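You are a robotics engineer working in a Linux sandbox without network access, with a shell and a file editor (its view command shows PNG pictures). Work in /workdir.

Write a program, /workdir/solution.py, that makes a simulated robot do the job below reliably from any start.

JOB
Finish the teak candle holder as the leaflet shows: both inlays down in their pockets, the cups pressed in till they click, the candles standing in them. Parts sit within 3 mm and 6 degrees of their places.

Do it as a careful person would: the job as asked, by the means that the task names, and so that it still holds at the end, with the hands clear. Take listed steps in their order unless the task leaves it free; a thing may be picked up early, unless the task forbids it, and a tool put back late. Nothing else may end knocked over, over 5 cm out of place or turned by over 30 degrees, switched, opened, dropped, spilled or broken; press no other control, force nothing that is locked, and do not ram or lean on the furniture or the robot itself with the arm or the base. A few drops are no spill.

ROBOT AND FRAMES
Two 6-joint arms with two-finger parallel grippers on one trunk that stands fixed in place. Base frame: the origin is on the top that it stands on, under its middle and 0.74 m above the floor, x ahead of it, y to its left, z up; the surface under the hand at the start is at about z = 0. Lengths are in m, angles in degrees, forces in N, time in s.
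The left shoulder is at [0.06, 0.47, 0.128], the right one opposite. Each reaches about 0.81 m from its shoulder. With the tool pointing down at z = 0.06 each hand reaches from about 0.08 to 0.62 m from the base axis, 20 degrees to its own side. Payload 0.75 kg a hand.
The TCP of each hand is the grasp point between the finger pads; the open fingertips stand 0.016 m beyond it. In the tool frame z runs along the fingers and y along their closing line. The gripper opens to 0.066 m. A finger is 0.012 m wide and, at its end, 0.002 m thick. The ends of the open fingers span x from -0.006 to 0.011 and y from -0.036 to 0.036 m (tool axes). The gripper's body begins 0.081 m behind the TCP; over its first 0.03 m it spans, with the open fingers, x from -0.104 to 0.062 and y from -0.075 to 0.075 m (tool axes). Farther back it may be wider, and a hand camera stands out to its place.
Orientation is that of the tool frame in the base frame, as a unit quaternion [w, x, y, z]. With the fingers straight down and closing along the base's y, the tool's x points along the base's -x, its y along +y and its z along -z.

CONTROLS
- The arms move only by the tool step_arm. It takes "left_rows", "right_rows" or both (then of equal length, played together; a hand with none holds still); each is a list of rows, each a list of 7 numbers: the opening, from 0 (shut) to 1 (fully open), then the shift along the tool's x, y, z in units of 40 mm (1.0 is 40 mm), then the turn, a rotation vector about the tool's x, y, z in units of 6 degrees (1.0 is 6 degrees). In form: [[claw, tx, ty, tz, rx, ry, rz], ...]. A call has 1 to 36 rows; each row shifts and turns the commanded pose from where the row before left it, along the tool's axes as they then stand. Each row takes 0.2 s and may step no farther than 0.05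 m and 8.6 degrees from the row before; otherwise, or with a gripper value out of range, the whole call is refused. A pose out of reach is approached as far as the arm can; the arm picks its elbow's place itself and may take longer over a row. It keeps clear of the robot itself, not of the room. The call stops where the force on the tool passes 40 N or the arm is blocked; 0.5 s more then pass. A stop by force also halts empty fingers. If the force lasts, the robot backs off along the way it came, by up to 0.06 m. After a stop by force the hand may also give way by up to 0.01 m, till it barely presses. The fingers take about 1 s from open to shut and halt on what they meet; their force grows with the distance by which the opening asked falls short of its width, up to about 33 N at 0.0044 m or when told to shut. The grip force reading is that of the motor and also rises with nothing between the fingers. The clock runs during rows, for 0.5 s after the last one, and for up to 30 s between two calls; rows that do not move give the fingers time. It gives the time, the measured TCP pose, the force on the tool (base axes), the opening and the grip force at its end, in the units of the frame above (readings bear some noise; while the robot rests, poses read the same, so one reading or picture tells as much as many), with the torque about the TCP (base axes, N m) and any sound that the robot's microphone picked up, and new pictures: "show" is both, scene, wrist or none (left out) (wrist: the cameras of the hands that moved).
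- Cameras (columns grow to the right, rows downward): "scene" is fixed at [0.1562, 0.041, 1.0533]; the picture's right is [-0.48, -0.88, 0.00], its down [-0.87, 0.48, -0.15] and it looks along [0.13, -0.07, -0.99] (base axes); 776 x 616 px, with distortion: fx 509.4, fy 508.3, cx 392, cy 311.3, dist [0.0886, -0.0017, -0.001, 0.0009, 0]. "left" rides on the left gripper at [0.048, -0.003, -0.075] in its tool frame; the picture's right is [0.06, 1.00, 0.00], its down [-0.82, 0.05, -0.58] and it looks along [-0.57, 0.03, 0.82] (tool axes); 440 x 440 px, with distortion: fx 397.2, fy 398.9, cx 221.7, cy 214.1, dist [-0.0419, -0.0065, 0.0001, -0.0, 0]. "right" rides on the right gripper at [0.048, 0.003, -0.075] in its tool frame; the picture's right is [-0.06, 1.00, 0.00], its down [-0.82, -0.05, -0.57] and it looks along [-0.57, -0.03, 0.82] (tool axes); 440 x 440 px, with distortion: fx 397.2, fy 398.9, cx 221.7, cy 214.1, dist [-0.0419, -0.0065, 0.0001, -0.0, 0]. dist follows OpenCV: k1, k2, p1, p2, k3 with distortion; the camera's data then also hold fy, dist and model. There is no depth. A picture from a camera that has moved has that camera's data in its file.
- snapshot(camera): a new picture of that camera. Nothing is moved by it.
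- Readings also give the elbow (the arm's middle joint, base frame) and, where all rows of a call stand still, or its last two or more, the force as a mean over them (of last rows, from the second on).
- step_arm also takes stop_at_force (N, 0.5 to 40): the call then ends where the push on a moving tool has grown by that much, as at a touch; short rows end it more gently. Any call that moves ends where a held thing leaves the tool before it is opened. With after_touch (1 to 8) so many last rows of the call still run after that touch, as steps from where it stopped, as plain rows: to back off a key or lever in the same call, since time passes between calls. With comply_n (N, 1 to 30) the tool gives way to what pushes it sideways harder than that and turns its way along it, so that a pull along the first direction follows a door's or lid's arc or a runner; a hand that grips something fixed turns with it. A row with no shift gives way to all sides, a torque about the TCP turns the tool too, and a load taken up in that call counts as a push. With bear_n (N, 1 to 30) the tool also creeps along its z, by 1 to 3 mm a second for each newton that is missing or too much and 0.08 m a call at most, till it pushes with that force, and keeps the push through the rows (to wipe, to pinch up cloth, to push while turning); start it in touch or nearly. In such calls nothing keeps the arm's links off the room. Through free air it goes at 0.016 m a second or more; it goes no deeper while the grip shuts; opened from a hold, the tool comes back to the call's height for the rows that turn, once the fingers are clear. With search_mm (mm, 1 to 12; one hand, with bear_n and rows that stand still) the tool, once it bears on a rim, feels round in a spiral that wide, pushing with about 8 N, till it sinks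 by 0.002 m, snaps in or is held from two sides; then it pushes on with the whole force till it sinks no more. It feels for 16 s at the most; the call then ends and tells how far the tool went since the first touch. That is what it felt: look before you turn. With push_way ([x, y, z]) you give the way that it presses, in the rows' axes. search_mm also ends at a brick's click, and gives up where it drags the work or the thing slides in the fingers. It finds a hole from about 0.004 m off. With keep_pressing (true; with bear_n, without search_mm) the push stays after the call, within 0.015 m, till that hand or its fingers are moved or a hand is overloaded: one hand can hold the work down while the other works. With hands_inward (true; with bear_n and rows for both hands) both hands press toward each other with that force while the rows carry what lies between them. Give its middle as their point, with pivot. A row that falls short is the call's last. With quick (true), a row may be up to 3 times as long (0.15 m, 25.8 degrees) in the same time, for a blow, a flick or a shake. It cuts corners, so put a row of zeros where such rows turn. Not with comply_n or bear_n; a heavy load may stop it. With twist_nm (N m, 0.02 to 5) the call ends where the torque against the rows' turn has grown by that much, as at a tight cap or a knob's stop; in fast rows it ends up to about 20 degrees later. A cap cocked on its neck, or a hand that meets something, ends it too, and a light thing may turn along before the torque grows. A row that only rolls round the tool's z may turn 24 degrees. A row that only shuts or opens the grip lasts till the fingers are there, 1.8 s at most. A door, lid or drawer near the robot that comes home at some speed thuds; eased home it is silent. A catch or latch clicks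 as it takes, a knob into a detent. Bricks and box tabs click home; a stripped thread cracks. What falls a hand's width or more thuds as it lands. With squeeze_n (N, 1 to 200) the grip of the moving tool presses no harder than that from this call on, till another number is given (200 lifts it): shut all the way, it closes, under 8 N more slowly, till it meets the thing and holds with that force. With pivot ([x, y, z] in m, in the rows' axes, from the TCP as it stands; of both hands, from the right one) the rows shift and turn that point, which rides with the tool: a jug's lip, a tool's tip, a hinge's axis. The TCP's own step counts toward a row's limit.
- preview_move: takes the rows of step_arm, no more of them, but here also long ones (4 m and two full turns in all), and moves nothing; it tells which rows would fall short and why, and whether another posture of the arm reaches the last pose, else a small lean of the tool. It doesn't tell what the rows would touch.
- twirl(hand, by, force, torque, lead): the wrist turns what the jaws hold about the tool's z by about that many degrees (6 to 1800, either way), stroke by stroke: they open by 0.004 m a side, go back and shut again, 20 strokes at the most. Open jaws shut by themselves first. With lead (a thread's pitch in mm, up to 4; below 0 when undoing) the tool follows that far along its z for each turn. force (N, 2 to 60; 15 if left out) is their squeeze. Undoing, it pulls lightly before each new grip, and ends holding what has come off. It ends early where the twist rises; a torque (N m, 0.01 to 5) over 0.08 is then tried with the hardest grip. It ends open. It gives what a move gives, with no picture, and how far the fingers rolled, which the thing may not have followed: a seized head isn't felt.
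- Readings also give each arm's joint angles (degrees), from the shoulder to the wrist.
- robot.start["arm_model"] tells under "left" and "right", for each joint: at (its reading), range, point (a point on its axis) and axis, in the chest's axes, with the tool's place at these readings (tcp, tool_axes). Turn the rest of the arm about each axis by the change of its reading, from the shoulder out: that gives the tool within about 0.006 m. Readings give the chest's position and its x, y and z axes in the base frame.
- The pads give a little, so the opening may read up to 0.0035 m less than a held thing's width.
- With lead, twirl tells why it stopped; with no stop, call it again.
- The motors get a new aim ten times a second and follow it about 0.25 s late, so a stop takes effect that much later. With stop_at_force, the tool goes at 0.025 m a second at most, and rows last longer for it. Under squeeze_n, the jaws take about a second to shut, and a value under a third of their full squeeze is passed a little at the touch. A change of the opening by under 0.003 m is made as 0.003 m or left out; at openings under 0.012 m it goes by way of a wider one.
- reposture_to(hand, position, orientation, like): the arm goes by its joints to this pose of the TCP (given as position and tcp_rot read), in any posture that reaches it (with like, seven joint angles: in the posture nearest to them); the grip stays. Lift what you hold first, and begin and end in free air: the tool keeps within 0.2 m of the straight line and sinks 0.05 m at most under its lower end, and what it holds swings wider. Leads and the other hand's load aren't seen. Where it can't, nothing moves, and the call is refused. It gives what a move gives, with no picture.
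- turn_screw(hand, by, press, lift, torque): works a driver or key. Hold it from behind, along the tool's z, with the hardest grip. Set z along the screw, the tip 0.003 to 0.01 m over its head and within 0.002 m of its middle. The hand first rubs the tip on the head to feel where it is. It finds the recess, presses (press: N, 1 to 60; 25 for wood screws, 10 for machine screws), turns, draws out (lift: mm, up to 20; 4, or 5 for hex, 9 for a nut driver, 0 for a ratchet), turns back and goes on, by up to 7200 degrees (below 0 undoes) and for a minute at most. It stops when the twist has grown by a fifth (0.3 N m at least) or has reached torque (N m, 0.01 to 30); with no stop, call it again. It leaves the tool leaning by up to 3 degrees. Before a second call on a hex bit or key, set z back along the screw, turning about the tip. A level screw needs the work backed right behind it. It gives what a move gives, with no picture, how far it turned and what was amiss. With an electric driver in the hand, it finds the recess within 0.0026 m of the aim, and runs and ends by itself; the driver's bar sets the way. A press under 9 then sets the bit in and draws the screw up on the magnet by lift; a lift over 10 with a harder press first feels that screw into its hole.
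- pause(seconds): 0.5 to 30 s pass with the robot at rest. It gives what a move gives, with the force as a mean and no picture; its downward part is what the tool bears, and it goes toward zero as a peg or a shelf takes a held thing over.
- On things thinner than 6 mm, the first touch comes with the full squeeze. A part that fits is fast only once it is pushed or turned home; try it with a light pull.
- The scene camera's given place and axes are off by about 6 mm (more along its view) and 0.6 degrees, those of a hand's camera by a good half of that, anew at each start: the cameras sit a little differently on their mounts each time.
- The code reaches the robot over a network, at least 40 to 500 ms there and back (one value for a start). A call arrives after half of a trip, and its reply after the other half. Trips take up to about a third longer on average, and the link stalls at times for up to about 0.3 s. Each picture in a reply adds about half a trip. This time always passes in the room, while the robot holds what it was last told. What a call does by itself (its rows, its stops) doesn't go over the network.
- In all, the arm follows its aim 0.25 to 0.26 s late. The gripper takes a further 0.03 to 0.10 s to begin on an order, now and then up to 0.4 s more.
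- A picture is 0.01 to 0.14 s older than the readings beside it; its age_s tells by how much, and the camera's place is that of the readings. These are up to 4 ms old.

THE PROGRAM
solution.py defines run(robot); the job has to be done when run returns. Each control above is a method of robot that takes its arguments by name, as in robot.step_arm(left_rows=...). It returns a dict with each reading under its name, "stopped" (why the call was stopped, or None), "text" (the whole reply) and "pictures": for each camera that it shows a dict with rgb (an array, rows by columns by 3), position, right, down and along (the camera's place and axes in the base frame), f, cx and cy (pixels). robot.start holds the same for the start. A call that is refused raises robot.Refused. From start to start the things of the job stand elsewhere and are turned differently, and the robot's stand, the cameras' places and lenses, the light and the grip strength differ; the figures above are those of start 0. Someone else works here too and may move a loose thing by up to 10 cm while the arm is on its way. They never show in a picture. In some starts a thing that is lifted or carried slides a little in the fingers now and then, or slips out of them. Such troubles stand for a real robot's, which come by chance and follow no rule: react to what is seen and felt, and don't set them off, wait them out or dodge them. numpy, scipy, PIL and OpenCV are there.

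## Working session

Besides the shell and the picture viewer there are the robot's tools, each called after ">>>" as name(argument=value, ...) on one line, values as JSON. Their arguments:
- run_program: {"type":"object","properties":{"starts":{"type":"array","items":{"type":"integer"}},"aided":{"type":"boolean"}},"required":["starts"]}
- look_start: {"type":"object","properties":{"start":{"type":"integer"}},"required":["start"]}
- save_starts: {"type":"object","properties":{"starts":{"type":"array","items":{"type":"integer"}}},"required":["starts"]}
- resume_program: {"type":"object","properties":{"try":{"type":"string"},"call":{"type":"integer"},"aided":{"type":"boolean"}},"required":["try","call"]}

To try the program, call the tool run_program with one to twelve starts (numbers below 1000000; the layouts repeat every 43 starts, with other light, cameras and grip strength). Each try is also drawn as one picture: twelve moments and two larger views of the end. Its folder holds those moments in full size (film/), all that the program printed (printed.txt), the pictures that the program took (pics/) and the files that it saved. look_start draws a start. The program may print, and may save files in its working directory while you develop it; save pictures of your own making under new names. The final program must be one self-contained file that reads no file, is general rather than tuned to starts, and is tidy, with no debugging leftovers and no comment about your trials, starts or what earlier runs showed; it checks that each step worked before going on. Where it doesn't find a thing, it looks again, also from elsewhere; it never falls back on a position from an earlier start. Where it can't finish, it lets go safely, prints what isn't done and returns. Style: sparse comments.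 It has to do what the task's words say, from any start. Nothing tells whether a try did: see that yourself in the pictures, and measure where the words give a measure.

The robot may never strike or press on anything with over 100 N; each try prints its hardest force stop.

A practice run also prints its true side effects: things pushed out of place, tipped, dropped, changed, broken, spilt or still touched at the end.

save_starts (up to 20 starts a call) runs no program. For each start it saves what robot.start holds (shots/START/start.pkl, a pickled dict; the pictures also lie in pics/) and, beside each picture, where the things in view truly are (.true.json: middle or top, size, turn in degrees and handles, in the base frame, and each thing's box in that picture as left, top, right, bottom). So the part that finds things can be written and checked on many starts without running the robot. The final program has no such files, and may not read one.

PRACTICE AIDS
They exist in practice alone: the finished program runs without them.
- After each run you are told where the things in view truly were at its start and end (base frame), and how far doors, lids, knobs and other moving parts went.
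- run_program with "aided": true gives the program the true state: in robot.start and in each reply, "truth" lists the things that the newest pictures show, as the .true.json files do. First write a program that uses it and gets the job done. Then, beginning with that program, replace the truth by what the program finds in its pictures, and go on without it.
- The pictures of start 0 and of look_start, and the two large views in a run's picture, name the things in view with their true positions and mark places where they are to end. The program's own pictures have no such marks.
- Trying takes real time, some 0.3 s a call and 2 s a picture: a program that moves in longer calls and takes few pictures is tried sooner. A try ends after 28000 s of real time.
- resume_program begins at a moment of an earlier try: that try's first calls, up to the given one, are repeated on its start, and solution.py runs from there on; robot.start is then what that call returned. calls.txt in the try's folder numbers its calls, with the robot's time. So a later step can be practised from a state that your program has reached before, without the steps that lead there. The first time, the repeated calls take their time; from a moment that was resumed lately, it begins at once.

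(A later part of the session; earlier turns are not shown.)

```bash
cd /workdir; cat src/d_scene.py src/e_plan.py
```

```text
# ---------------------------------------------------------------- what stands where

JOINT_DOUBT = np.array([0.8, 0.8, 0.9, 2.6, 2.0, 2.0]) * DEG
JOINT_PLAY = np.array([0.15, 0.2, 0.25, 0.35, 0.45, 0.35]) * DEG
PLACES = TOP[16:-18:7, 30:-28:7].reshape(-1, 3)
SOUGHT_AT = {'slab': [0.05, SLAB_Z], 'part': [0.025], 'candle': [0.03, 0.17]}


def kind_of(name):
    return 'candle' if name in CANDLES else 'slab' if name == 'slab' else 'part'


def bump(centre, width):
    return np.exp(-0.5 * (norm((PLACES - centre)[:, :2], axis=1) / width) ** 2)


def flipped(pose):
    return pose @ about(INLAY.middle, turn('y', np.pi))


def canonical(thing):
    """Of the poses that look alike, the one with the top up and, for a turned part, with a level y axis."""
    pose, axis = thing.pose, thing.pose[:3, 2]
    if thing.shape is INLAY:
        return flipped(pose) if axis[2] < 0 else pose
    return shift(*pose[:3, 3]) @ turn('z', np.arctan2(axis[1], axis[0])) @ turn('y', lean(pose))


def nearest_copy(shape, pose, reference):
    """Of the poses that look alike, the one that is turned least from the reference."""
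    if shape is INLAY:
        copies = [pose] + [pose @ about(INLAY.middle, turn(axis, np.pi)) for axis in 'xyz']
        return max(copies, key=lambda copy: np.trace(copy[:3, :3].T @ reference[:3, :3]))
    between = pose[:3, :3].T @ reference[:3, :3]
    return pose @ turn('z', np.arctan2(between[1, 0] - between[0, 1], between[0, 0] + between[1, 1]))


class Assembly:
    """The slab and the parts in it, with the edges that one view can show."""
    middle, span, distance = SLAB.middle, SLAB.span, SLAB.distance

    def __init__(self, view, slab, seated):
        rows = [visible_edges(view, slab, seated)]
        for thing in seated:
            edges = visible_edges(view, thing, [slab] + [t for t in seated if t is not thing])
            weight = 0.05 if thing.name in CANDLES else 0.4
            rows.append(np.c_[carry(thing.seat, edges[:, :3]), edges[:, 3:] @ thing.seat[:3, :3].T,
                              np.full(len(edges), weight)])
        self.lines = np.vstack(rows)

    def edges(self, eye):
        return self.lines


class Scene:
    """Keeps the things' poses, and a Kalman filter over both arms' reading errors and the slab's place."""

    def __init__(self, robot):
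        self.arms = [Arm(robot, side) for side in ('left', 'right')]
        self.slab = self.rack = None
        self.loose, self.fitted = [], []
        doubt = np.r_[JOINT_DOUBT, [2 * MM] * 3]
        self.covariance = np.diag(np.r_[doubt, doubt, 0, 0, 0] ** 2)
        self.rng = np.random.default_rng(0)
        self.unseen = {'slab': bump([0.34, 0, 0], 0.15), 'part': 0.1 + (PLACES[:, 1] > -0.2),
                       'candle': 0.05 + bump([0.36, -0.3, 0], 0.1)}
        self.stations = [self.list_stations(arm) for arm in self.arms]
        self.parked = set()

    def things(self, *but):
        known = [self.slab, self.rack] + self.loose + self.fitted
        return [t for t in known if t is not None and t not in but]

    def outstanding(self, name):
        return COUNTS[name] - sum(t.name == name for t in self.fitted)

    def set_slab(self, pose):
        self.slab = Thing('slab', SLAB, pose)
        self.covariance[18:] = self.covariance[:, 18:] = 0
        self.covariance[18:, 18:] = np.diag([0.02, 0.02, 4 * DEG]) ** 2

    def doubt_slab(self):
        """Allows for the slab having slid."""
        self.covariance[18:, 18:] += np.diag([4 * MM, 4 * MM, 1.5 * DEG]) ** 2

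    def sight_slab(self, view, load=(), doubt=1.0):
        """The fit of the slab with all that sits in it, and the frame that its covariance is about; or None."""
        seated = [t for t in self.things() if t.seat is not None]
        others = self.things(self.slab, *seated) + list(load)
        holder = Thing('slab', Assembly(view, self.slab, seated), self.slab.pose)
        edges = visible_edges(view, holder, others)
        points = carry(holder.pose, edges[edges[:, 6] > 0.2, :3])
        if len(points):
            points = points[view.shows(view.project(points))]
        if len(points) < 18 or view.eye[2] < SLAB_Z + 0.03:
            return None
        middle = points.mean(0)
        ray = middle - view.eye
        steps = np.arange(-2, 3) if doubt > 0.5 else np.arange(-1, 2)
        turns, scales = grid(steps * 2 * DEG * doubt, steps * 0.02)
        guesses = [shift(*ray * s) @ about(middle, turn('z', a)) @ holder.pose for a, s in zip(turns, scales)]
        found = locate(view, holder, others, guesses, 0.035 * doubt * view.focal[0] / norm(ray),
                       doubt * np.array([0.02] * 3 + [4 * DEG] * 3), False, shift(*middle))
        return (found, shift(*middle)) if found.score > 0.45 and found.count > 30 else None

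    def calibrate(self, arm, found, anchor):
        first, q = 9 * self.arms.index(arm), arm.q
        slab = self.slab.pose

        def change(state):
            tool = shift(*state[first + 6:first + 9]) @ arm.pose_at(q + state[first:first + 6])
            moved = shift(*state[18:20]) @ slab @ turn('z', state[20])
            return to_step(inv(anchor) @ arm.pose_at(q) @ inv(tool) @ moved @ inv(slab) @ anchor)

        slopes = np.array([change(1e-5 * row) / 1e-5 for row in np.eye(21)]).T
        joints = slopes[:, first:first + 6]
        noise = 4 * found.covariance + joints * JOINT_PLAY ** 2 @ joints.T + np.diag([MM / 2] * 3 + [DEG / 5] * 3) ** 2
        miss = to_step(inv(anchor) @ found.pose @ inv(slab) @ anchor)
        spread = inv(slopes @ self.covariance @ slopes.T + noise)
        surprise = np.sqrt(miss @ spread @ miss)
        if surprise < 8:
            gain = self.covariance @ slopes.T @ spread
            state = gain @ miss
            self.covariance = (np.eye(21) - gain @ slopes) @ self.covariance
            for k, each in enumerate(self.arms):
                each.error = each.error + state[9 * k:9 * k + 9]
            self.place_slab(shift(*state[18:20]) @ slab @ turn('z', state[20]))
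        return surprise < 8

    def place_slab(self, pose):
        self.slab.pose = pose
        for thing in self.things():
            if thing.seat is not None:
                thing.pose = pose @ thing.seat

    def go(self, arm, q, look=False):
        """Takes the arm to these joint angles, with the other one out of the way."""
        for other in self.arms:
            if other is not arm:
                self.park(other)
        self.parked.discard(arm)
        arm.travel(find_route(arm, q, self.things(), self.rng), self.things(), look)

    def park(self, arm):
        if arm not in self.parked:
            q = arm.joints_for(shift(0.25, 0.48 * arm.sign, 0.27) @ facing(0, 0))
            arm.travel(find_route(arm, q, self.things(), self.rng), self.things())
            self.parked.add(arm)

    def look(self, arm, names=COUNTS):
        """Takes in the hand camera's picture: the slab first, then the loose parts."""
        view = arm.view()
        if self.slab is None:
            self.find_slab(view)
        if self.slab is not None:
            sighting = self.sight_slab(view, arm.load, 1 if arm.sightings < 1 else 0.4)
            if sighting and self.calibrate(arm, *sighting):
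                arm.sightings += sighting[0].count / 300
                view = arm.view()
            if arm.sightings >= 0.6:
                self.take_stock(view, names)
        return view

    def find_slab(self, view):
        pose, share = spot_slab(view)
        self.unseen['slab'] *= np.where(self.covered(view, np.eye(4)[None], 'slab')[0], 0.2, 1)
        if share > 0.15:
            self.unseen['slab'] += share * bump(pose[:3, 3], 0.07)
        if share > 0.66:
            self.set_slab(pose if pose[1, 0] < 0 else pose @ turn('z', np.pi))
            sighting = self.sight_slab(view)
            if sighting is None or sighting[0].score < 0.6:
                self.slab = None

    def track(self, view, thing, reach):
        """Refits a resting part."""
        ray = thing.centre - view.eye
        guesses = [shift(*unit(ray) * depth) @ thing.pose for depth in np.linspace(-0.6, 0.6, 5) * reach]
        tilt = (1.5 if lean(thing.pose) < 6 * DEG else 3) * DEG
        found = locate(view, thing, self.things(thing), guesses, reach * view.focal[0] / norm(ray),
                       [reach, reach, min(reach / 3, 3 * MM), tilt, tilt, 4 * DEG], level=False)
        pose = nearest_copy(thing.shape, found.pose, thing.pose)
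        return pose if found.score > 0.45 and found.count > 25 else None

    def take_stock(self, view, names):
        for name in names:
            if not self.outstanding(name):
                continue
            known = [t for t in self.loose if t.name == name]
            others = self.things(*known)
            found = discover(view, name, others)
            if name in CANDLES and not found and not known and self.rack is not None:
                found = discover(view, name, others, lying=True)
            for thing, merit in found:
                twins = [t for t in known if name in CANDLES or norm(t.centre - thing.centre) < 0.027]
                known = [t for t in known if t not in twins]
                self.loose = [t for t in self.loose if t not in twins[1:]] + [thing] * (not twins)
                rank = merit - norm(thing.centre - view.eye)
                if not twins or rank > twins[0].rank - 0.05:
                    kept = twins[0] if twins else thing
                    kept.pose, kept.rank = canonical(thing), rank
            for thing in known:
                if name not in CANDLES and self.is_gone(view, thing):
                    self.lose(thing)
        if names:
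            for kind in ('part', 'candle'):
                self.unseen[kind] *= np.where(self.covered(view, np.eye(4)[None], kind)[0], 0.15, 1)
        self.find_rack(view)

    def find_rack(self, view):
        """The candles start in a row, so two of them tell where the third may stand."""
        candles = [t for t in self.loose if t.name in CANDLES and t.pose[2, 3] < 0.04 and lean(t.pose) < 10 * DEG]
        if self.rack is None and len(candles) == 2:
            name, = set(CANDLES) - {t.name for t in candles}
            a, b = (t.pose[:3, 3] * [1, 1, 0] for t in candles)
            step = RACK_PITCH * unit(b - a)
            places = [(a + b) / 2] if norm(b - a) > 1.5 * RACK_PITCH else [a - step, b + step]
            thing, merit = max((identify(view, name, p, self.things(), expected=True) for p in places),
                               key=lambda found: found[1])
            if thing and merit > 0.3:
                thing.rank = merit - norm(thing.centre - view.eye)
                candles.append(thing)
                self.loose.append(thing)
        if len(candles) == 3:
            feet = np.array([t.pose[:2, 3] for t in candles])
            spans = norm(feet - np.median(feet, axis=0), axis=1)
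            along = np.linalg.svd(feet - feet.mean(0))[2][0]
            if spans.max() < 1.5 * RACK_PITCH:
                pose = shift(*feet.mean(0), BOARD_Z + 2 * RACK.half[2]) @ turn('z', np.arctan2(along[1], along[0]))
                self.rack = Thing('rack', RACK, pose)
            elif self.rack is None:
                self.loose.remove(candles[spans.argmax()])

    def is_gone(self, view, thing):
        pixel, distance = view.project(thing.centre[None]), norm(thing.centre - view.eye)
        if distance > min(0.45, 1.7 * view.eye[2]) or not view.shows(pixel)[0]:
            return False
        around = view.silhouette(thing.centre + 1.5 * (carry(thing.pose, thing.shape.hull) - thing.centre)) > 0
        return (view.room[around].min() > 1 and (view.evidence[thing.name][around] > 0.5).mean() < 0.04
                and not any(hidden(thing.centre[None], view.eye, other)[0] for other in self.things(thing)))

    def lose(self, thing):
        """Forgets a part and marks its surroundings for a new search."""
        self.loose = [t for t in self.loose if t is not thing]
        kind = kind_of(thing.name)
        self.unseen[kind] = np.maximum(self.unseen[kind], 0.05 + 3 * bump(thing.centre, 0.08))

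    def covered(self, view, motions, kind):
        """For the view moved by each motion, the places that it shows well."""
        good = np.ones((len(motions), len(PLACES)), bool)
        eyes = carry(motions, view.eye[None])
        for z in SOUGHT_AT[kind]:
            points = PLACES + z * UP
            pixels = np.clip(view.project(carry(inv(motions), points)), -9, 2000)
            distance = norm(points - eyes, axis=-1)
            good &= sample(view.room, pixels) > 0.022 * view.focal[0] / distance
            good &= distance < np.minimum(0.5, 1.7 * (eyes[..., 2] - z) + z)
            if kind == 'candle':
                good &= norm((points - eyes)[..., :2], axis=-1) > 0.07
            if kind != 'slab' and self.slab is not None and z < SLAB_Z:
                crossing = points + (eyes - points) * (SLAB_Z - z) / (eyes[..., 2:] - z)
                good &= self.slab.distance((points + crossing) / 2) > 0.015
                good &= self.slab.distance(crossing) > 0.015
        return good

    @staticmethod
    def list_stations(arm):
        x, y, azimuth, tilt = grid([0.14, 0.22, 0.3, 0.38], np.arange(-0.08, 0.45, 0.085) * arm.sign,
                                   np.arange(-150, 151, 30) * DEG, np.array([-26, -10, 8]) * DEG)
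        q = arm.joints_for(shift(x, y, 0.27) @ facing(azimuth, tilt))
        return q[in_range(q)]

    def search(self, kind, done, arms=None, views=14):
        """Looks from one station after another, where most of what is still unseen will show."""
        for _ in range(views):
            if done():
                return True
            options = []
            for arm, q in zip(self.arms, self.stations):
                if arms and arm not in arms:
                    continue
                shown = self.covered(arm.template, arm.pose_at(q), kind) @ self.unseen[kind]
                effort = 0.06 * np.abs(q - arm.q).max(1) + 0.1 * (arm in self.parked)
                worth = shown / self.unseen[kind].sum() / (1 + 2 * effort)
                for k in np.argsort(-worth)[:25]:
                    if clearance(arm, q[k][None], self.things(), hand_balls(FULL_OPENING), True)[0] > 0.025:
                        options.append((worth[k], arm, k))
                        break
            _, arm, k = max(options, key=lambda option: option[0])
            index = self.arms.index(arm)
            q = self.stations[index][k]
            self.stations[index] = np.delete(self.stations[index], k, 0)
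            self.go(arm, q, look=True)
            self.look(arm)
        return done()

    def peer(self, point, arms, near=None, distance=0.21, but=()):
        """Brings a hand camera to a clear view of the point from above, if possible near these joint angles."""
        azimuth, tilt, away = grid(np.arange(0, 360, 15) * DEG, np.arange(-45, 16, 10) * DEG,
                                   distance + np.array([0, 0.03, 0.07]))
        things, options = self.things(), []
        for arm in arms:
            tools = facing(azimuth, tilt)
            rays = tools[:, :3, :3] @ unit(arm.template.rays(arm.template.centre + [0, 20]))
            eyes = point - rays * away[:, None]
            tools[:, :3, 3] = eyes - tools[:, :3, :3] @ arm.mount[:3, 3]
            q = arm.joints_for(tools)
            cost = (np.abs(q - (arm.q if near is None else near)) @ [1, 1, 1, 0.4, 0.4, 0.25] + 12 * (away - distance)
                    + 3 * np.abs(np.arccos(-rays[:, 2]) - 27 * DEG) + (arm in self.parked))
            for k in np.argsort(np.where(in_range(q), cost, np.inf))[:in_range(q).sum()]:
                around = point + 0.02 * ring(1, 0, 6)[:, :3]
                if clearance(arm, q[k][None], things, hand_balls(FULL_OPENING), True)[0] > 0.02:
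                    covers = np.mean([hidden(around, eyes[k], t).mean() for t in self.things(*but)]) * len(things)
                    options.append((cost[k] + 6 * covers, arm, q[k]))
                    if not covers:
                        break
        if not options:
            raise Trouble('no place to look from')
        _, arm, q = min(options, key=lambda option: option[0])
        self.go(arm, q, look=True)
        return arm

    def find(self, name, count=1):
        if not self.search(kind_of(name), lambda: sum(t.name == name for t in self.loose) >= count):
            raise Trouble(f'no {name} found')

    def survey(self):
        """Finds the slab, gauges both arms against it, and then finds the parts."""
        for arm in self.arms[::-1] + self.arms[1:]:
            if not arm.sightings:
                self.look(arm)
        if not self.search('slab', lambda: self.slab is not None):
            raise Trouble('no slab found')
        for arm in self.arms[::-1]:
            def gauged():
                self.unseen['slab'] = 1e-3 + bump(self.slab.centre, 0.06)
                return arm.sightings > 1.5

            self.search('slab', gauged, [arm], views=4)
        for name, count in COUNTS.items():
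            self.search(kind_of(name), lambda: sum(t.name == name for t in self.loose) >= count, views=6)
        if not self.search('candle', lambda: self.rack is not None):
            raise Trouble('the candles are not found')


# ---------------------------------------------------------------- choosing grasps

HOVER = 50 * MM
NO_WAY = 1e3
Move = namedtuple('Move', 'cost arm thing pose grasp goal final')


def shortfall(value, enough):
    return np.maximum(0, 1 - value / enough)


def spins(name):
    return turn('z', np.arange(0, 360, 180 if name == 'inlay' else 15) * DEG)


def grasps(name):
    """Tool frames in the part's frame, by kind of grasp and by copy under its symmetry; and each kind's cost."""
    if name in CANDLES:
        length = SHAPES[name].height
        tilt, height = grid(np.arange(-75, 61, 7.5) * DEG, np.arange(length - 44 * MM, 48 * MM, -18 * MM))
        cost = np.minimum((tilt / (20 * DEG)) ** 2, 1.5) + (length - 44 * MM - height) / 0.05
    else:
        tilt = np.arange(-55, 56, 5) * DEG
        height = (POCKET_DEPTH + 3 * MM if name == 'inlay' else 24 * MM) + 4.5 * MM * np.abs(np.sin(tilt))
        cost = (tilt / (35 * DEG)) ** 2
    tips = shift(5 * MM * np.sin(tilt), 0, height) @ facing(0, tilt)
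    tools = tips @ inv(TIP)
    free = (SHAPES[name].distance(carry(tools, HAND_BALLS[:, :3])) - HAND_BALLS[:, 3]).min(1) > 16 * MM
    return spins(name) @ tools[free, None], cost[free]


def posture_cost(arm, tools, things):
    """How awkward these tool poses are for the arm."""
    q = arm.joints_for(tools.reshape(-1, 4, 4))
    cost = np.full(len(q), NO_WAY)
    good = ((q > JOINT_LOW + DEG) & (q < JOINT_HIGH - DEG)).all(1)
    if good.any():
        q = q[good]
        balls = hand_balls(FULL_OPENING)
        near_tips = balls[:, 2] > 0
        tips, rest = clearance(arm, q, things, balls[near_tips]), clearance(arm, q, things, balls[~near_tips], True)
        spare = np.minimum(q - JOINT_LOW, JOINT_HIGH - q).min(1)
        cost[good] = (np.where((tips > 0.5 * MM) & (rest > 3 * MM), 0, NO_WAY) + 2 * shortfall(rest, 18 * MM)
                      + 16 * shortfall(rest, 8 * MM) + 10 * shortfall(spare, 6 * DEG)
                      + shortfall(q[:, 2] - JOINT_LOW[2], 25 * DEG) + shortfall(q[:, 4], 35 * DEG)
                      + 0.1 * np.abs(q[:, 3]) + 0.08 * np.abs(q[:, 5]))
    return cost.reshape(tools.shape[:-2])


def pick_cost(arm, tools, things, lift):
    cost = 12 * np.maximum(0, np.abs(tools[..., 2, 1]) - 0.1) ** 2 + 0.6 * (1 + tools[..., 2, 2])
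    cost = cost + posture_cost(arm, tools, things)
    for other in (tools @ shift(z=-HOVER), shift(z=lift) @ tools):
        able = cost < NO_WAY
        cost[able] += 0.3 * posture_cost(arm, other[able], things)
    return np.where(cost > 0.29 * NO_WAY, NO_WAY, cost)


def sight_cost(arm, in_hand):
    """How badly the camera sees the foot of a part that is held so."""
    foot, axis = in_hand[..., :3, 3], in_hand[..., :3, 2]
    slant = np.arccos((unit(arm.mount[:3, 3] - foot) * axis).sum(-1))
    row = arm.template.project(foot)[..., 1]
    return (6 * shortfall(slant, 11 * DEG) + np.maximum(0, slant / (55 * DEG) - 1) * 5
            + 5.5 * shortfall(row, 45) + NO_WAY * (row < 12))


def place_cost(scene, arm, tools, thing):
    """The cost of putting the part down with the tool so; over the slab, its holes should show."""
    cost = pick_cost(arm, tools, scene.things(thing), lift_of(thing.name))
    over = (cost < NO_WAY) & (scene.slab.distance(tools[..., :3, 3] * [1, 1, 0] + 0.05 * UP) < 0)
    if over.any():
        view = arm.blank_view(WIDTHS[family(thing.name)])
        marks = carry(scene.slab.pose, SLAB.lines[SLAB.lines[:, 6] == 1][::4, :3])
        raised = shift(z=DEPTHS[family(thing.name)]) @ tools[over]
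        shown = view.shows(view.project(carry(inv(raised), marks))).sum(1)
        cost[over] += 2 * shortfall(shown, 22) ** 2
    return cost


def lift_of(name):
    return 45 * MM if name in CANDLES else 35 * MM


def free_spots(scene, thing):
    """Upright poses in which the part can be set down for a new grasp: on the board, or a candle in a cup."""
    x, y = grid(np.arange(0.235, 0.48, 0.04), np.arange(-0.24, 0.29, 0.04))
    points = np.c_[x, y, np.full(len(x), 0.025)]
    free = np.min([t.distance(points) for t in scene.things(thing)], axis=0) > 0.058
    yaws = np.arange(0, 180, 20) * DEG if thing.name == 'inlay' else np.zeros(1)
    spots = (shift(x[free], y[free], BOARD_Z)[:, None] @ turn('z', yaws)).reshape(-1, 4, 4)
    if thing.name not in CANDLES:
        return spots
    cups = scene.slab.pose @ SEATS['candle']
    taken = [any(norm((t.pose - cup)[:3, 3]) < 0.02 for t in scene.things() if t.name in CANDLES) for cup in cups]
    return np.vstack([cups[~np.array(taken)], spots[::2]])


def toppling_cost(name, spots):
    return 6.0 * (name in CANDLES) * (spots[:, 2, 3] < SLAB_Z / 2)


def plan_move(scene, things, goals):
    """The best next move of one of the things: to one of the goals, or else to a spot for a new grasp."""
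    name = things[0].name
    frames, kind_cost = grasps(name)
    lift, moves = lift_of(name), []

    def handling(poses, thing):
        return [pick_cost(arm, poses[:, None, None] @ frames, scene.things(thing), lift) for arm in scene.arms]

    def offer(total, a, poses, final):
        m, k = np.unravel_index(total.argmin(), total.shape)
        moves.append(Move(total[m, k], scene.arms[a], thing, pose, frames[k, picks[a][k].argmin()], poses[m],
                          m if final else None))

    seeing = [sight_cost(arm, inv(frames[:, 0])) for arm in scene.arms]
    stands = [(t, t.pose) for t in things]
    stands += [(t, flipped(t.pose)) for t in things if name == 'inlay' and lean(t.pose) > 50 * DEG]
    for thing, pose in stands:
        picks = [cost[0] for cost in handling(pose[None], thing)]
        places = [place_cost(scene, arm, goals[:, None, None] @ frames, thing) for arm in scene.arms]
        finish = [place.min(-1) + kind_cost + sight for place, sight in zip(places, seeing)]
        for a in range(2):
            offer(picks[a].min(-1) + finish[a], a, goals, True)
        detour = 4.0 if name in CANDLES else 1.3
        spots = free_spots(scene, thing)
        if min(move.cost for move in moves) > detour + 0.9 and len(spots):
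            downs = handling(spots, thing)
            onward = np.min([(down.min(-1) + end.min(0)).min(1) for down, end in zip(downs, finish)], axis=0)
            onward += detour + 2 * norm(spots[:, :3, 3] - pose[:3, 3], axis=1) + toppling_cost(name, spots)
            for a in range(2):
                care = kind_cost + seeing[a] if name in CANDLES else 0.2 * kind_cost
                offer(picks[a].min(-1) + 0.5 * downs[a].min(-1) + care + onward[:, None], a, spots, False)
    best = min(moves, key=lambda move: move.cost)
    if best.cost >= NO_WAY / 4:
        raise Trouble(f'the {name} is out of reach')
    return best


def plan_release(scene, arm, goals):
    """Of the goals and their look-alikes, the one that suits the way the part is held."""
    poses = (goals[:, None] @ spins(arm.held.name)).reshape(-1, 4, 4)
    cost = place_cost(scene, arm, shift(z=4 * MM) @ poses @ inv(arm.in_hand), arm.held)
    cost += toppling_cost(arm.held.name, poses)
    if not (cost < NO_WAY).any():
        raise Trouble(f'the {arm.held.name} cannot be placed as it is held')
    return poses[cost.argmin()]
```

```bash
cd /workdir; cat src/f_task.py
```

```text
# ---------------------------------------------------------------- the job

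def angle_between(a, b):
    return norm(to_step(inv(a) @ b)[3:])


def grips(arm, name):
    return abs(arm.opening - WIDTHS[family(name)]) < 4 * MM


def height_above(arm, home):
    return (inv(home) @ arm.pose @ arm.in_hand)[2, 3]


class Job:
    def __init__(self, robot):
        self.scene = Scene(robot)

    # ---- picking up

    def inspect(self, arm, thing, afresh=False):
        """Finds the part again where it was; afresh, in whichever way it rests."""
        scene, before = self.scene, thing.pose
        view = scene.look(arm, COUNTS if afresh else ())
        pose = scene.track(view, thing, 0.014) if thing.name in CANDLES or not afresh else None
        if pose is None and afresh:
            lying = thing.name in CANDLES and lean(before) > 45 * DEG
            found, merit = identify(view, thing.name, thing.ground, scene.things(thing), lying, thing.name in CANDLES)
            pose = found.pose if found and merit > 0.3 else None
        if pose is None or thing not in scene.loose:
            scene.lose(thing)
            raise Trouble(f'the {thing.name} is not where it was')
        thing.pose, thing.rank = nearest_copy(thing.shape, pose, before), 1.0

    def examine(self, thing, arms, near=None):
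        arm = self.scene.peer(thing.centre, arms, near, 0.19 + thing.shape.span, [thing])
        self.inspect(arm, thing, afresh=True)
        thing.pose = canonical(thing)

    def approach(self, name, goals):
        """Plans the next move and brings the hand over its part."""
        scene = self.scene
        for thing in [t for t in scene.loose if family(t.name) == family(name)]:
            if thing in scene.loose and thing.rank < 1 and (name in CANDLES or lean(thing.pose) > 10 * DEG):
                self.examine(thing, scene.arms)
        move = plan_move(scene, [t for t in scene.loose if t.name == name], goals)
        arm, thing = move.arm, move.thing
        self.examine(thing, [arm], arm.joints_for(move.pose @ move.grasp))
        for _ in range(3):
            move = plan_move(scene, [thing], goals)
            arm, thing.pose = move.arm, move.pose
            scene.go(arm, arm.joints_for(thing.pose @ move.grasp @ shift(z=-HOVER)), look=True)
            self.inspect(arm, thing)
            cost = pick_cost(arm, (thing.pose @ move.grasp)[None], scene.things(thing), lift_of(name))[0]
            if angle_between(move.pose, thing.pose) < 12 * DEG and cost < NO_WAY:
                return move
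            thing.pose = canonical(thing)
        raise Trouble(f'no steady view of the {name}')

    def pick(self, move):
        arm, thing, scene = move.arm, move.thing, self.scene
        arm.glide(thing.pose @ move.grasp @ shift(z=-20 * MM), look=True)
        run_up = arm.run_up(thing.pose @ move.grasp)
        for attempt in range(5):
            pose = scene.track(arm.view(), thing, 6 * MM)
            if pose is None:
                self.let_go(arm)
                raise Trouble(f'lost sight of the {thing.name}')
            thing.pose = pose
            miss = to_step(inv(pose @ move.grasp) @ arm.pose)
            if attempt == 4 or (np.abs(miss[:3]) < np.array([1.3, 1.5, 1.2]) * MM).all():
                break
            arm.land(pose @ move.grasp, run_up, 0.6 if attempt else 1)
        arm.grip(0)
        arm.grip(0)
        if not grips(arm, thing.name):
            self.let_go(arm)
            raise Trouble(f'the grasp of the {thing.name} failed')
        scene.loose.remove(thing)
        arm.held, arm.in_hand, thing.seat = thing, inv(arm.pose) @ thing.pose, None
        arm.in_hand[1, 3] -= carry(arm.in_hand, (move.grasp @ TIP)[:3, 3])[1]
        arm.glide(shift(z=lift_of(thing.name)) @ arm.pose, pace=0.01, look=True)
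        self.check_hold(arm, arm.view())

    def check_hold(self, arm, view):
        """Refits the held part, which may have slid or swung between the fingers."""
        part, others = arm.load[0], self.scene.things()
        if not grips(arm, part.name):
            raise Trouble(f'the {part.name} has slipped from the fingers')
        pinch = arm.pose @ TIP
        spread = np.array([3 * MM, 1 * MM, 2 * MM, 2 * DEG, 4 * DEG, 2 * DEG])
        reach = 0.004 * view.focal[0] / norm(part.centre - view.eye)
        found = locate(view, part, others, [part.pose], reach, spread, False, pinch)
        if found.score < 0.55:
            swings, drops = grid(np.arange(-30, 31, 5) * DEG, np.array([-4, 0, 4, 8]) * MM)
            guesses = shift(z=-drops) @ pinch @ turn('y', swings) @ inv(pinch) @ part.pose
            wider = locate(view, part, others, guesses, 2 * reach, spread, False, pinch, tries=6, loose=True)
            found = max(found, wider, key=explained)
        if found.score < 0.35:
            raise Trouble(f'the {part.name} does not show in the hand')
        arm.in_hand = inv(arm.pose) @ nearest_copy(part.shape, found.pose, part.pose)
        return found

    def let_go(self, arm):
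        arm.relax()
        arm.grip(FULL_OPENING)
        arm.grip(FULL_OPENING)
        arm.held = None
        arm.glide(arm.pose @ shift(z=-HOVER), look=True)

    # ---- putting down

    def carry_to(self, arm, goal, height):
        self.scene.go(arm, arm.joints_for(shift(z=height) @ goal @ inv(arm.in_hand)), look=True)
        self.check_hold(arm, arm.view())

    def set_down(self, arm, spots):
        thing, slab = arm.held, self.scene.slab
        goal = plan_release(self.scene, arm, spots)
        if goal[2, 3] > SLAB_Z / 2:
            seat = min(SEATS['candle'], key=lambda seat: norm((slab.pose @ seat - goal)[:3, 3]))
            self.insert(arm, seat)
            thing.seat, goal = seat, slab.pose @ seat
        else:
            self.carry_to(arm, goal, 25 * MM)
            arm.glide(shift(z=5 * MM) @ goal @ inv(arm.in_hand), pace=0.008)
            arm.glide(shift(z=-2.5 * MM) @ goal @ inv(arm.in_hand), pace=0.003, free=False)
        thing.pose = goal
        self.scene.loose.append(thing)
        self.let_go(arm)

    def sight_seat(self, arm, seat, home=None):
        """Refits the held part, and returns where the same picture shows its seat."""
        view = arm.view()
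        self.check_hold(arm, view)
        sighting = self.scene.sight_slab(view, arm.load, 0.25)
        if sighting is None and home is None:
            raise Trouble('the slab does not show')
        home = home if sighting is None else sighting[0].pose @ seat
        return nearest_copy(arm.held.shape, home, arm.load[0].pose)

    def lower(self, arm, home):
        """Lets a part that has entered its seat down as far as it goes easily; returns the height that is left."""
        height = height_above(arm, home)
        for _ in range(7):
            arm.glide(shift(z=-min(height + 4 * MM, 9 * MM)) @ arm.pose, pace=0.003, look=True, free=False)
            self.check_hold(arm, arm.view())
            before, height = height, height_above(arm, home)
            if height < (2.5 if arm.held.name == 'cup' else 1) * MM or before - height < 0.7 * MM:
                break
        return height

    def insert(self, arm, seat):
        """Dabs the held part's foot at the mouth of its seat, in a widening spiral, till it goes down."""
        scene, name = self.scene, arm.held.name
        depth, sink = DEPTHS[family(name)], 8 * MM
        self.carry_to(arm, plan_release(scene, arm, (scene.slab.pose @ seat)[None]), depth + 22 * MM)
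        scene.look(arm, names=())
        home = self.sight_seat(arm, seat)
        run_up = arm.run_up(shift(z=depth) @ home @ inv(arm.in_hand))
        arm.land(shift(z=depth + 9 * MM) @ home @ inv(arm.in_hand), run_up, 1)
        for attempt in range(18):
            home = self.sight_seat(arm, seat, home)
            aside = 0.5 * MM * np.sqrt(max(0, attempt - 2)) * np.array([np.cos(2.4 * attempt), np.sin(2.4 * attempt)])
            arm.land(shift(*aside, depth + 3 * MM) @ home @ inv(arm.in_hand), run_up, 0.6, sink)
            if height_above(arm, home) < depth - 2.5 * MM:
                if self.lower(arm, home) < {'inlay': 2.5 * MM, 'cup': 4 * MM}.get(name, depth - 12 * MM):
                    return
                sink = 12 * MM
            arm.glide(shift(z=depth + 12 * MM - height_above(arm, home)) @ arm.pose, 0.008, look=True, free=False)
        raise Trouble(f'the {name} does not go in')

    def shows_seated(self, arm, thing):
        view = self.scene.look(arm, names=())
        sighting = self.scene.sight_slab(view, doubt=0.25)
        home = (sighting[0].pose if sighting else self.scene.slab.pose) @ thing.seat
        found = locate(view, Thing(thing.name, thing.shape, home), self.scene.things(thing), [home],
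                       0.004 * view.focal[0] / norm(thing.centre - view.eye), [2 * MM] * 3 + [2 * DEG] * 3, False)
        miss = to_step(inv(home) @ nearest_copy(thing.shape, found.pose, home))
        return found.score > 0.45 and found.count > 25 and norm(miss[:3]) < 3.5 * MM and norm(miss[3:]) < 5 * DEG

    def confirm(self, arm, thing):
        """Makes sure that a fitted part sits in its seat; if it does not, it counts as loose again."""
        scene = self.scene
        if self.shows_seated(arm, thing):
            return
        for distance in (0.19, 0.24):
            if self.shows_seated(scene.peer(thing.centre, [arm], None, distance + thing.shape.span, [thing]), thing):
                return
        scene.fitted.remove(thing)
        scene.loose.append(thing)
        thing.seat, thing.rank = None, 0.0
        raise Trouble(f'the {thing.name} does not sit right')

    def fit_in(self, arm, seat):
        scene, thing = self.scene, arm.held
        self.insert(arm, seat)
        scene.doubt_slab()
        if thing.name == 'cup' and not arm.press():
            raise Trouble('the cup does not click')
        thing.seat, thing.pose = seat, scene.slab.pose @ seat
        scene.fitted.append(thing)
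        self.let_go(arm)
        if thing.name == 'cup':
            scene.look(arm, names=())
        else:
            self.confirm(arm, thing)

    def recover(self):
        """Leaves both hands empty and open."""
        scene = self.scene
        for arm in scene.arms:
            thing = arm.held
            if thing is not None and grips(arm, thing.name):
                arm.glide(shift(z=lift_of(thing.name)) @ arm.pose, pace=0.008)
                self.set_down(arm, free_spots(scene, thing))
            elif thing is not None:
                thing.pose = arm.load[0].pose
                scene.lose(thing)
                self.let_go(arm)

    def deliver(self, name, seats):
        """Puts one part of this name into one of the seats."""
        scene = self.scene
        for _ in range(8):
            try:
                self.recover()
                scene.find(name)
                move = self.approach(name, scene.slab.pose @ np.array(seats))
                self.pick(move)
                if move.final is None:
                    self.set_down(move.arm, move.goal[None])
                else:
                    self.fit_in(move.arm, seats[move.final])
                    return seats.pop(move.final)
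            except Trouble as trouble:
                print(trouble)
        raise Trouble(f'the {name} is not in place')

    def run(self):
        scene = self.scene
        scene.survey()
        for name in ('inlay', 'cup'):
            seats = list(SEATS[name])
            while seats:
                self.deliver(name, seats)
        sockets = dict(zip(CANDLES, SEATS['candle']))
        shoulder = carry(inv(scene.slab.pose), scene.arms[1].shoulder)
        for name in sorted(sockets, key=lambda n: -norm(sockets[n][:3, 3] - shoulder)):
            self.deliver(name, [sockets[name]])
        for arm in scene.arms:
            scene.park(arm)


def run(robot):
    Job(robot).run()
```

```bash
cd /workdir; python3 dev/build.py spy shim; python3 -c "import ast;ast.parse(open('solution.py').read())"; python3 -m pyflakes solution.py 2>/dev/null | head; cat dev/spy.py dev/shim.py dev/sp.sh dev/ed.py dev/build.py
```

```text
1820 lines


# ======== dev spy
np.set_printoptions(precision=1, suppress=True, linewidth=200)
NOTE = []
_LOG = open('spy.txt', 'a')
_U = np.array([1e3, 1e3, 1e3, 57.3, 57.3, 57.3])
def say(*a):
    r = globals().get('REC')
    print('%3d' % (len(r.log) - 1 if r else 0), *a, file=_LOG, flush=True)
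def _wrap(owner, name, after=None, before=None):
    f = owner[name] if isinstance(owner, dict) else getattr(owner, name)
    def g(*a, **k):
        if before: before(*a, **k)
        try: r = f(*a, **k)
        except Trouble as e:
            if not getattr(e, 'told', 0): say('TROUBLE', name, e); e.told = 1
            raise
        if after: after(r, *a, **k)
        return r
    owner.__setitem__(name, g) if isinstance(owner, dict) else setattr(owner, name, g)
def _keep(tag, arm, things):
    NOTE.append((len(REC.log) - 1, tag, arm.side, arm.pose, arm.mount, arm.opening, [(t.name, t.pose.copy()) for t in things]))
def _tilt(g): return -np.degrees(np.arctan2(inv(g)[0, 2], -inv(g)[2, 2]))
_wrap(globals(), 'plan_move', lambda m, *a: say('plan', m.thing.name, m.thing.centre * 1e3, 'lean %.0f' % (lean(m.thing.pose) / DEG), m.arm.side, 'tilt %.0f' % _tilt(m.grasp), 'final', m.final, 'cost %.1f' % m.cost))
_wrap(Scene, 'survey', lambda r, s: say('survey', s.slab.pose[:2, 3] * 1e3, '%.1f' % (heading(s.slab.pose) / DEG), [(t.name[:3], (t.centre[:2] * 1e3).round().tolist(), round(lean(t.pose) / DEG)) for t in s.loose]))
_wrap(Scene, 'look', lambda r, s, arm, *a, **k: _keep('look', arm, s.things()))
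def _keepv(tag, view, things):
    side = [k for k in REC.log[-1][2]['pictures'] if k != 'scene']
    NOTE.append((len(REC.log) - 1, tag, side[0] if side else 'left', view.pose, np.eye(4), 0, things))
_wrap(Scene, 'track', lambda r, s, view, t, *a: (_keepv('track %s' % (r is not None), view, [(t.name, t.pose if r is None else r)]), r is None and say('track failed')))
_wrap(Job, 'inspect', lambda r, j, arm, t, *a, **k: (_keep('inspect', arm, [t]), say('inspect', t.name, t.centre * 1e3, 'lean %.0f' % (lean(t.pose) / DEG))))
_wrap(Scene, 'lose', lambda r, s, t: say('lose', t.name, t.centre * 1e3))
_wrap(Job, 'pick', lambda r, j, m: say('picked', 'open %.1f' % (m.arm.opening * 1e3), 'F', m.arm.reading('finger_force'), 'off', to_step(inv(m.grasp @ TIP) @ inv(m.arm.in_hand) @ TIP) * _U))
def _hold(r, j, arm, view): _hold.last = r; _keep('hold %.2f' % r.score, arm, arm.load)
_wrap(Job, 'check_hold', _hold)
def _slab(r, *a, **k): _slab.last = r
_wrap(Scene, 'sight_slab', _slab)
def _line(tag, arm, home, more=''):
    say(' ', tag, to_step(inv(home) @ arm.pose @ arm.in_hand) * _U, more, 'Fz', arm.reading('ft_force')[2])
def _meas(r, j, arm, seat, *a, **k):
    f = _slab.last[0] if _slab.last else Fit(j.scene.slab.pose, 0, 0, 0); NOTE[-1][-1].append(('slab', f.pose)); NOTE[-1][-1].extend((t.name, f.pose @ t.seat) for t in j.scene.fitted)
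    _meas.home = r; say('  see %.2f %.2f/%d' % (_hold.last.score, f.score, f.count), 'h %.1f' % (height_above(arm, r) * 1e3), 'tip', (inv(TIP) @ arm.in_hand)[:3, 3] * 1e3, '%.1f' % _tilt(inv(arm.in_hand)))
_wrap(Job, 'sight_seat', _meas)
_wrap(Arm, 'land', lambda r, arm, goal, run_up, gain, sink=0: sink and _line('peck', arm, _meas.home))
_wrap(Job, 'lower', lambda r, j, arm, home: _line('low', arm, home))
_wrap(Arm, 'press', lambda r, arm: _line('press', arm, _meas.home, '%s %s' % (r, np.array(arm.reading('ft_force')))))
_wrap(Job, 'shows_seated', lambda r, j, arm, t: say('seated', t.name, r))
_wrap(Scene, 'calibrate', lambda r, *a: r or say('SURPRISE'))
def _sent(r, arm, *a, **k):
    extra = [l for l in arm.reply['text'].splitlines() if not l.startswith(('t:', 'heard: snap', 'left joints', 'right joints', 'left_', 'right_', 'chest', 'stops so far'))]
    if extra: say('TEXT', extra)
_wrap(Arm, 'send', _sent)
for _n in ('approach', 'set_down', 'insert', 'confirm', 'deliver', 'recover'): _wrap(Job, _n)
_wrap(Scene, 'find')
_wrap(Job, 'fit_in', lambda r, j, arm, seat: say('FITTED', j.scene.fitted[-1].name, 't', arm.reply['t']))


# ======== dev shim
import pickle as _pk, traceback as _tb, time as _time
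class _Rec:
    def __init__(s, robot):
        s._r = robot; s.start = robot.start; s.Refused = robot.Refused; s.log = []; s._keep('start', {}, robot.start)
    def _keep(s, name, kw, r):
        c = dict(r); c.pop('text', None) if name == 'start' else None
        c['pictures'] = {k: {**p, 'rgb': cv2.imencode('.png', np.ascontiguousarray(p['rgb']))[1]} for k, p in r.get('pictures', {}).items()}
        s.log.append((name, kw, c))
    def __getattr__(s, name):
        def f(**kw):
            r = getattr(s._r, name)(**kw); s._keep(name, kw, r); return r
        return f
_run = run
def run(robot):
    rec = _Rec(robot); t0 = _time.time(); c0 = _time.process_time()
    globals()['REC'] = rec
    try:
        _run(rec)
    except Exception:
        print('CRASH', _tb.format_exc()[-160:]); open('spy.txt', 'a').write(_tb.format_exc())
    finally:
        _pk.dump(rec.log, open('log.pkl', 'wb'))
        if 'NOTE' in globals(): _pk.dump(NOTE, open('note.pkl', 'wb'))
        print('wall %.0f cpu %.0f pics %d' % (_time.time() - t0, _time.process_time() - c0, sum(len(e[2]['pictures']) for e in rec.log)))
#!/bin/bash
# sp.sh RUN FROM TO : compact spy lines
awk -v a=${2:-0} -v b=${3:-9999} '$1+0>=a && $1+0<=b' /workdir/runs/$1*/spy.txt | sed -e 's/  */ /g; s/\[ /[/g; s/ \]/]/g; s/hold //; s/slab //; s/\. / /g; s/\.\]/]/g; s/ candle//g' | cut -c1-${W:-130}
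A,B,C,D,P,F=['/workdir/src/'+n+'.py' for n in 'a_geometry b_vision c_arm d_scene e_plan f_task'.split()]
def sub(path, old, new, n=1):
    s=open(path).read()
    assert s.count(old)>=1 and (n==0 or s.count(old)==n), (path, old, s.count(old))
    open(path,'w').write(s.replace(old,new))
def span(path, start, end, new):
    s=open(path).read(); assert s.count(start)==1,(start,s.count(start)); a=s.index(start); b=s.index(end,a+1) if end else len(s)
    open(path,'w').write(s[:a]+new+s[b:])
import sys,glob
args=sys.argv[1:]
files=sorted(glob.glob('/workdir/src/*.py'))
s=''.join(open(f).read() for f in files)
for a in args: s+=open(a if '/' in a else f'/workdir/dev/{a}.py').read()
open('/workdir/solution.py','w').write(s); compile(s,'solution.py','exec'); print(len(s.splitlines()),'lines')
```

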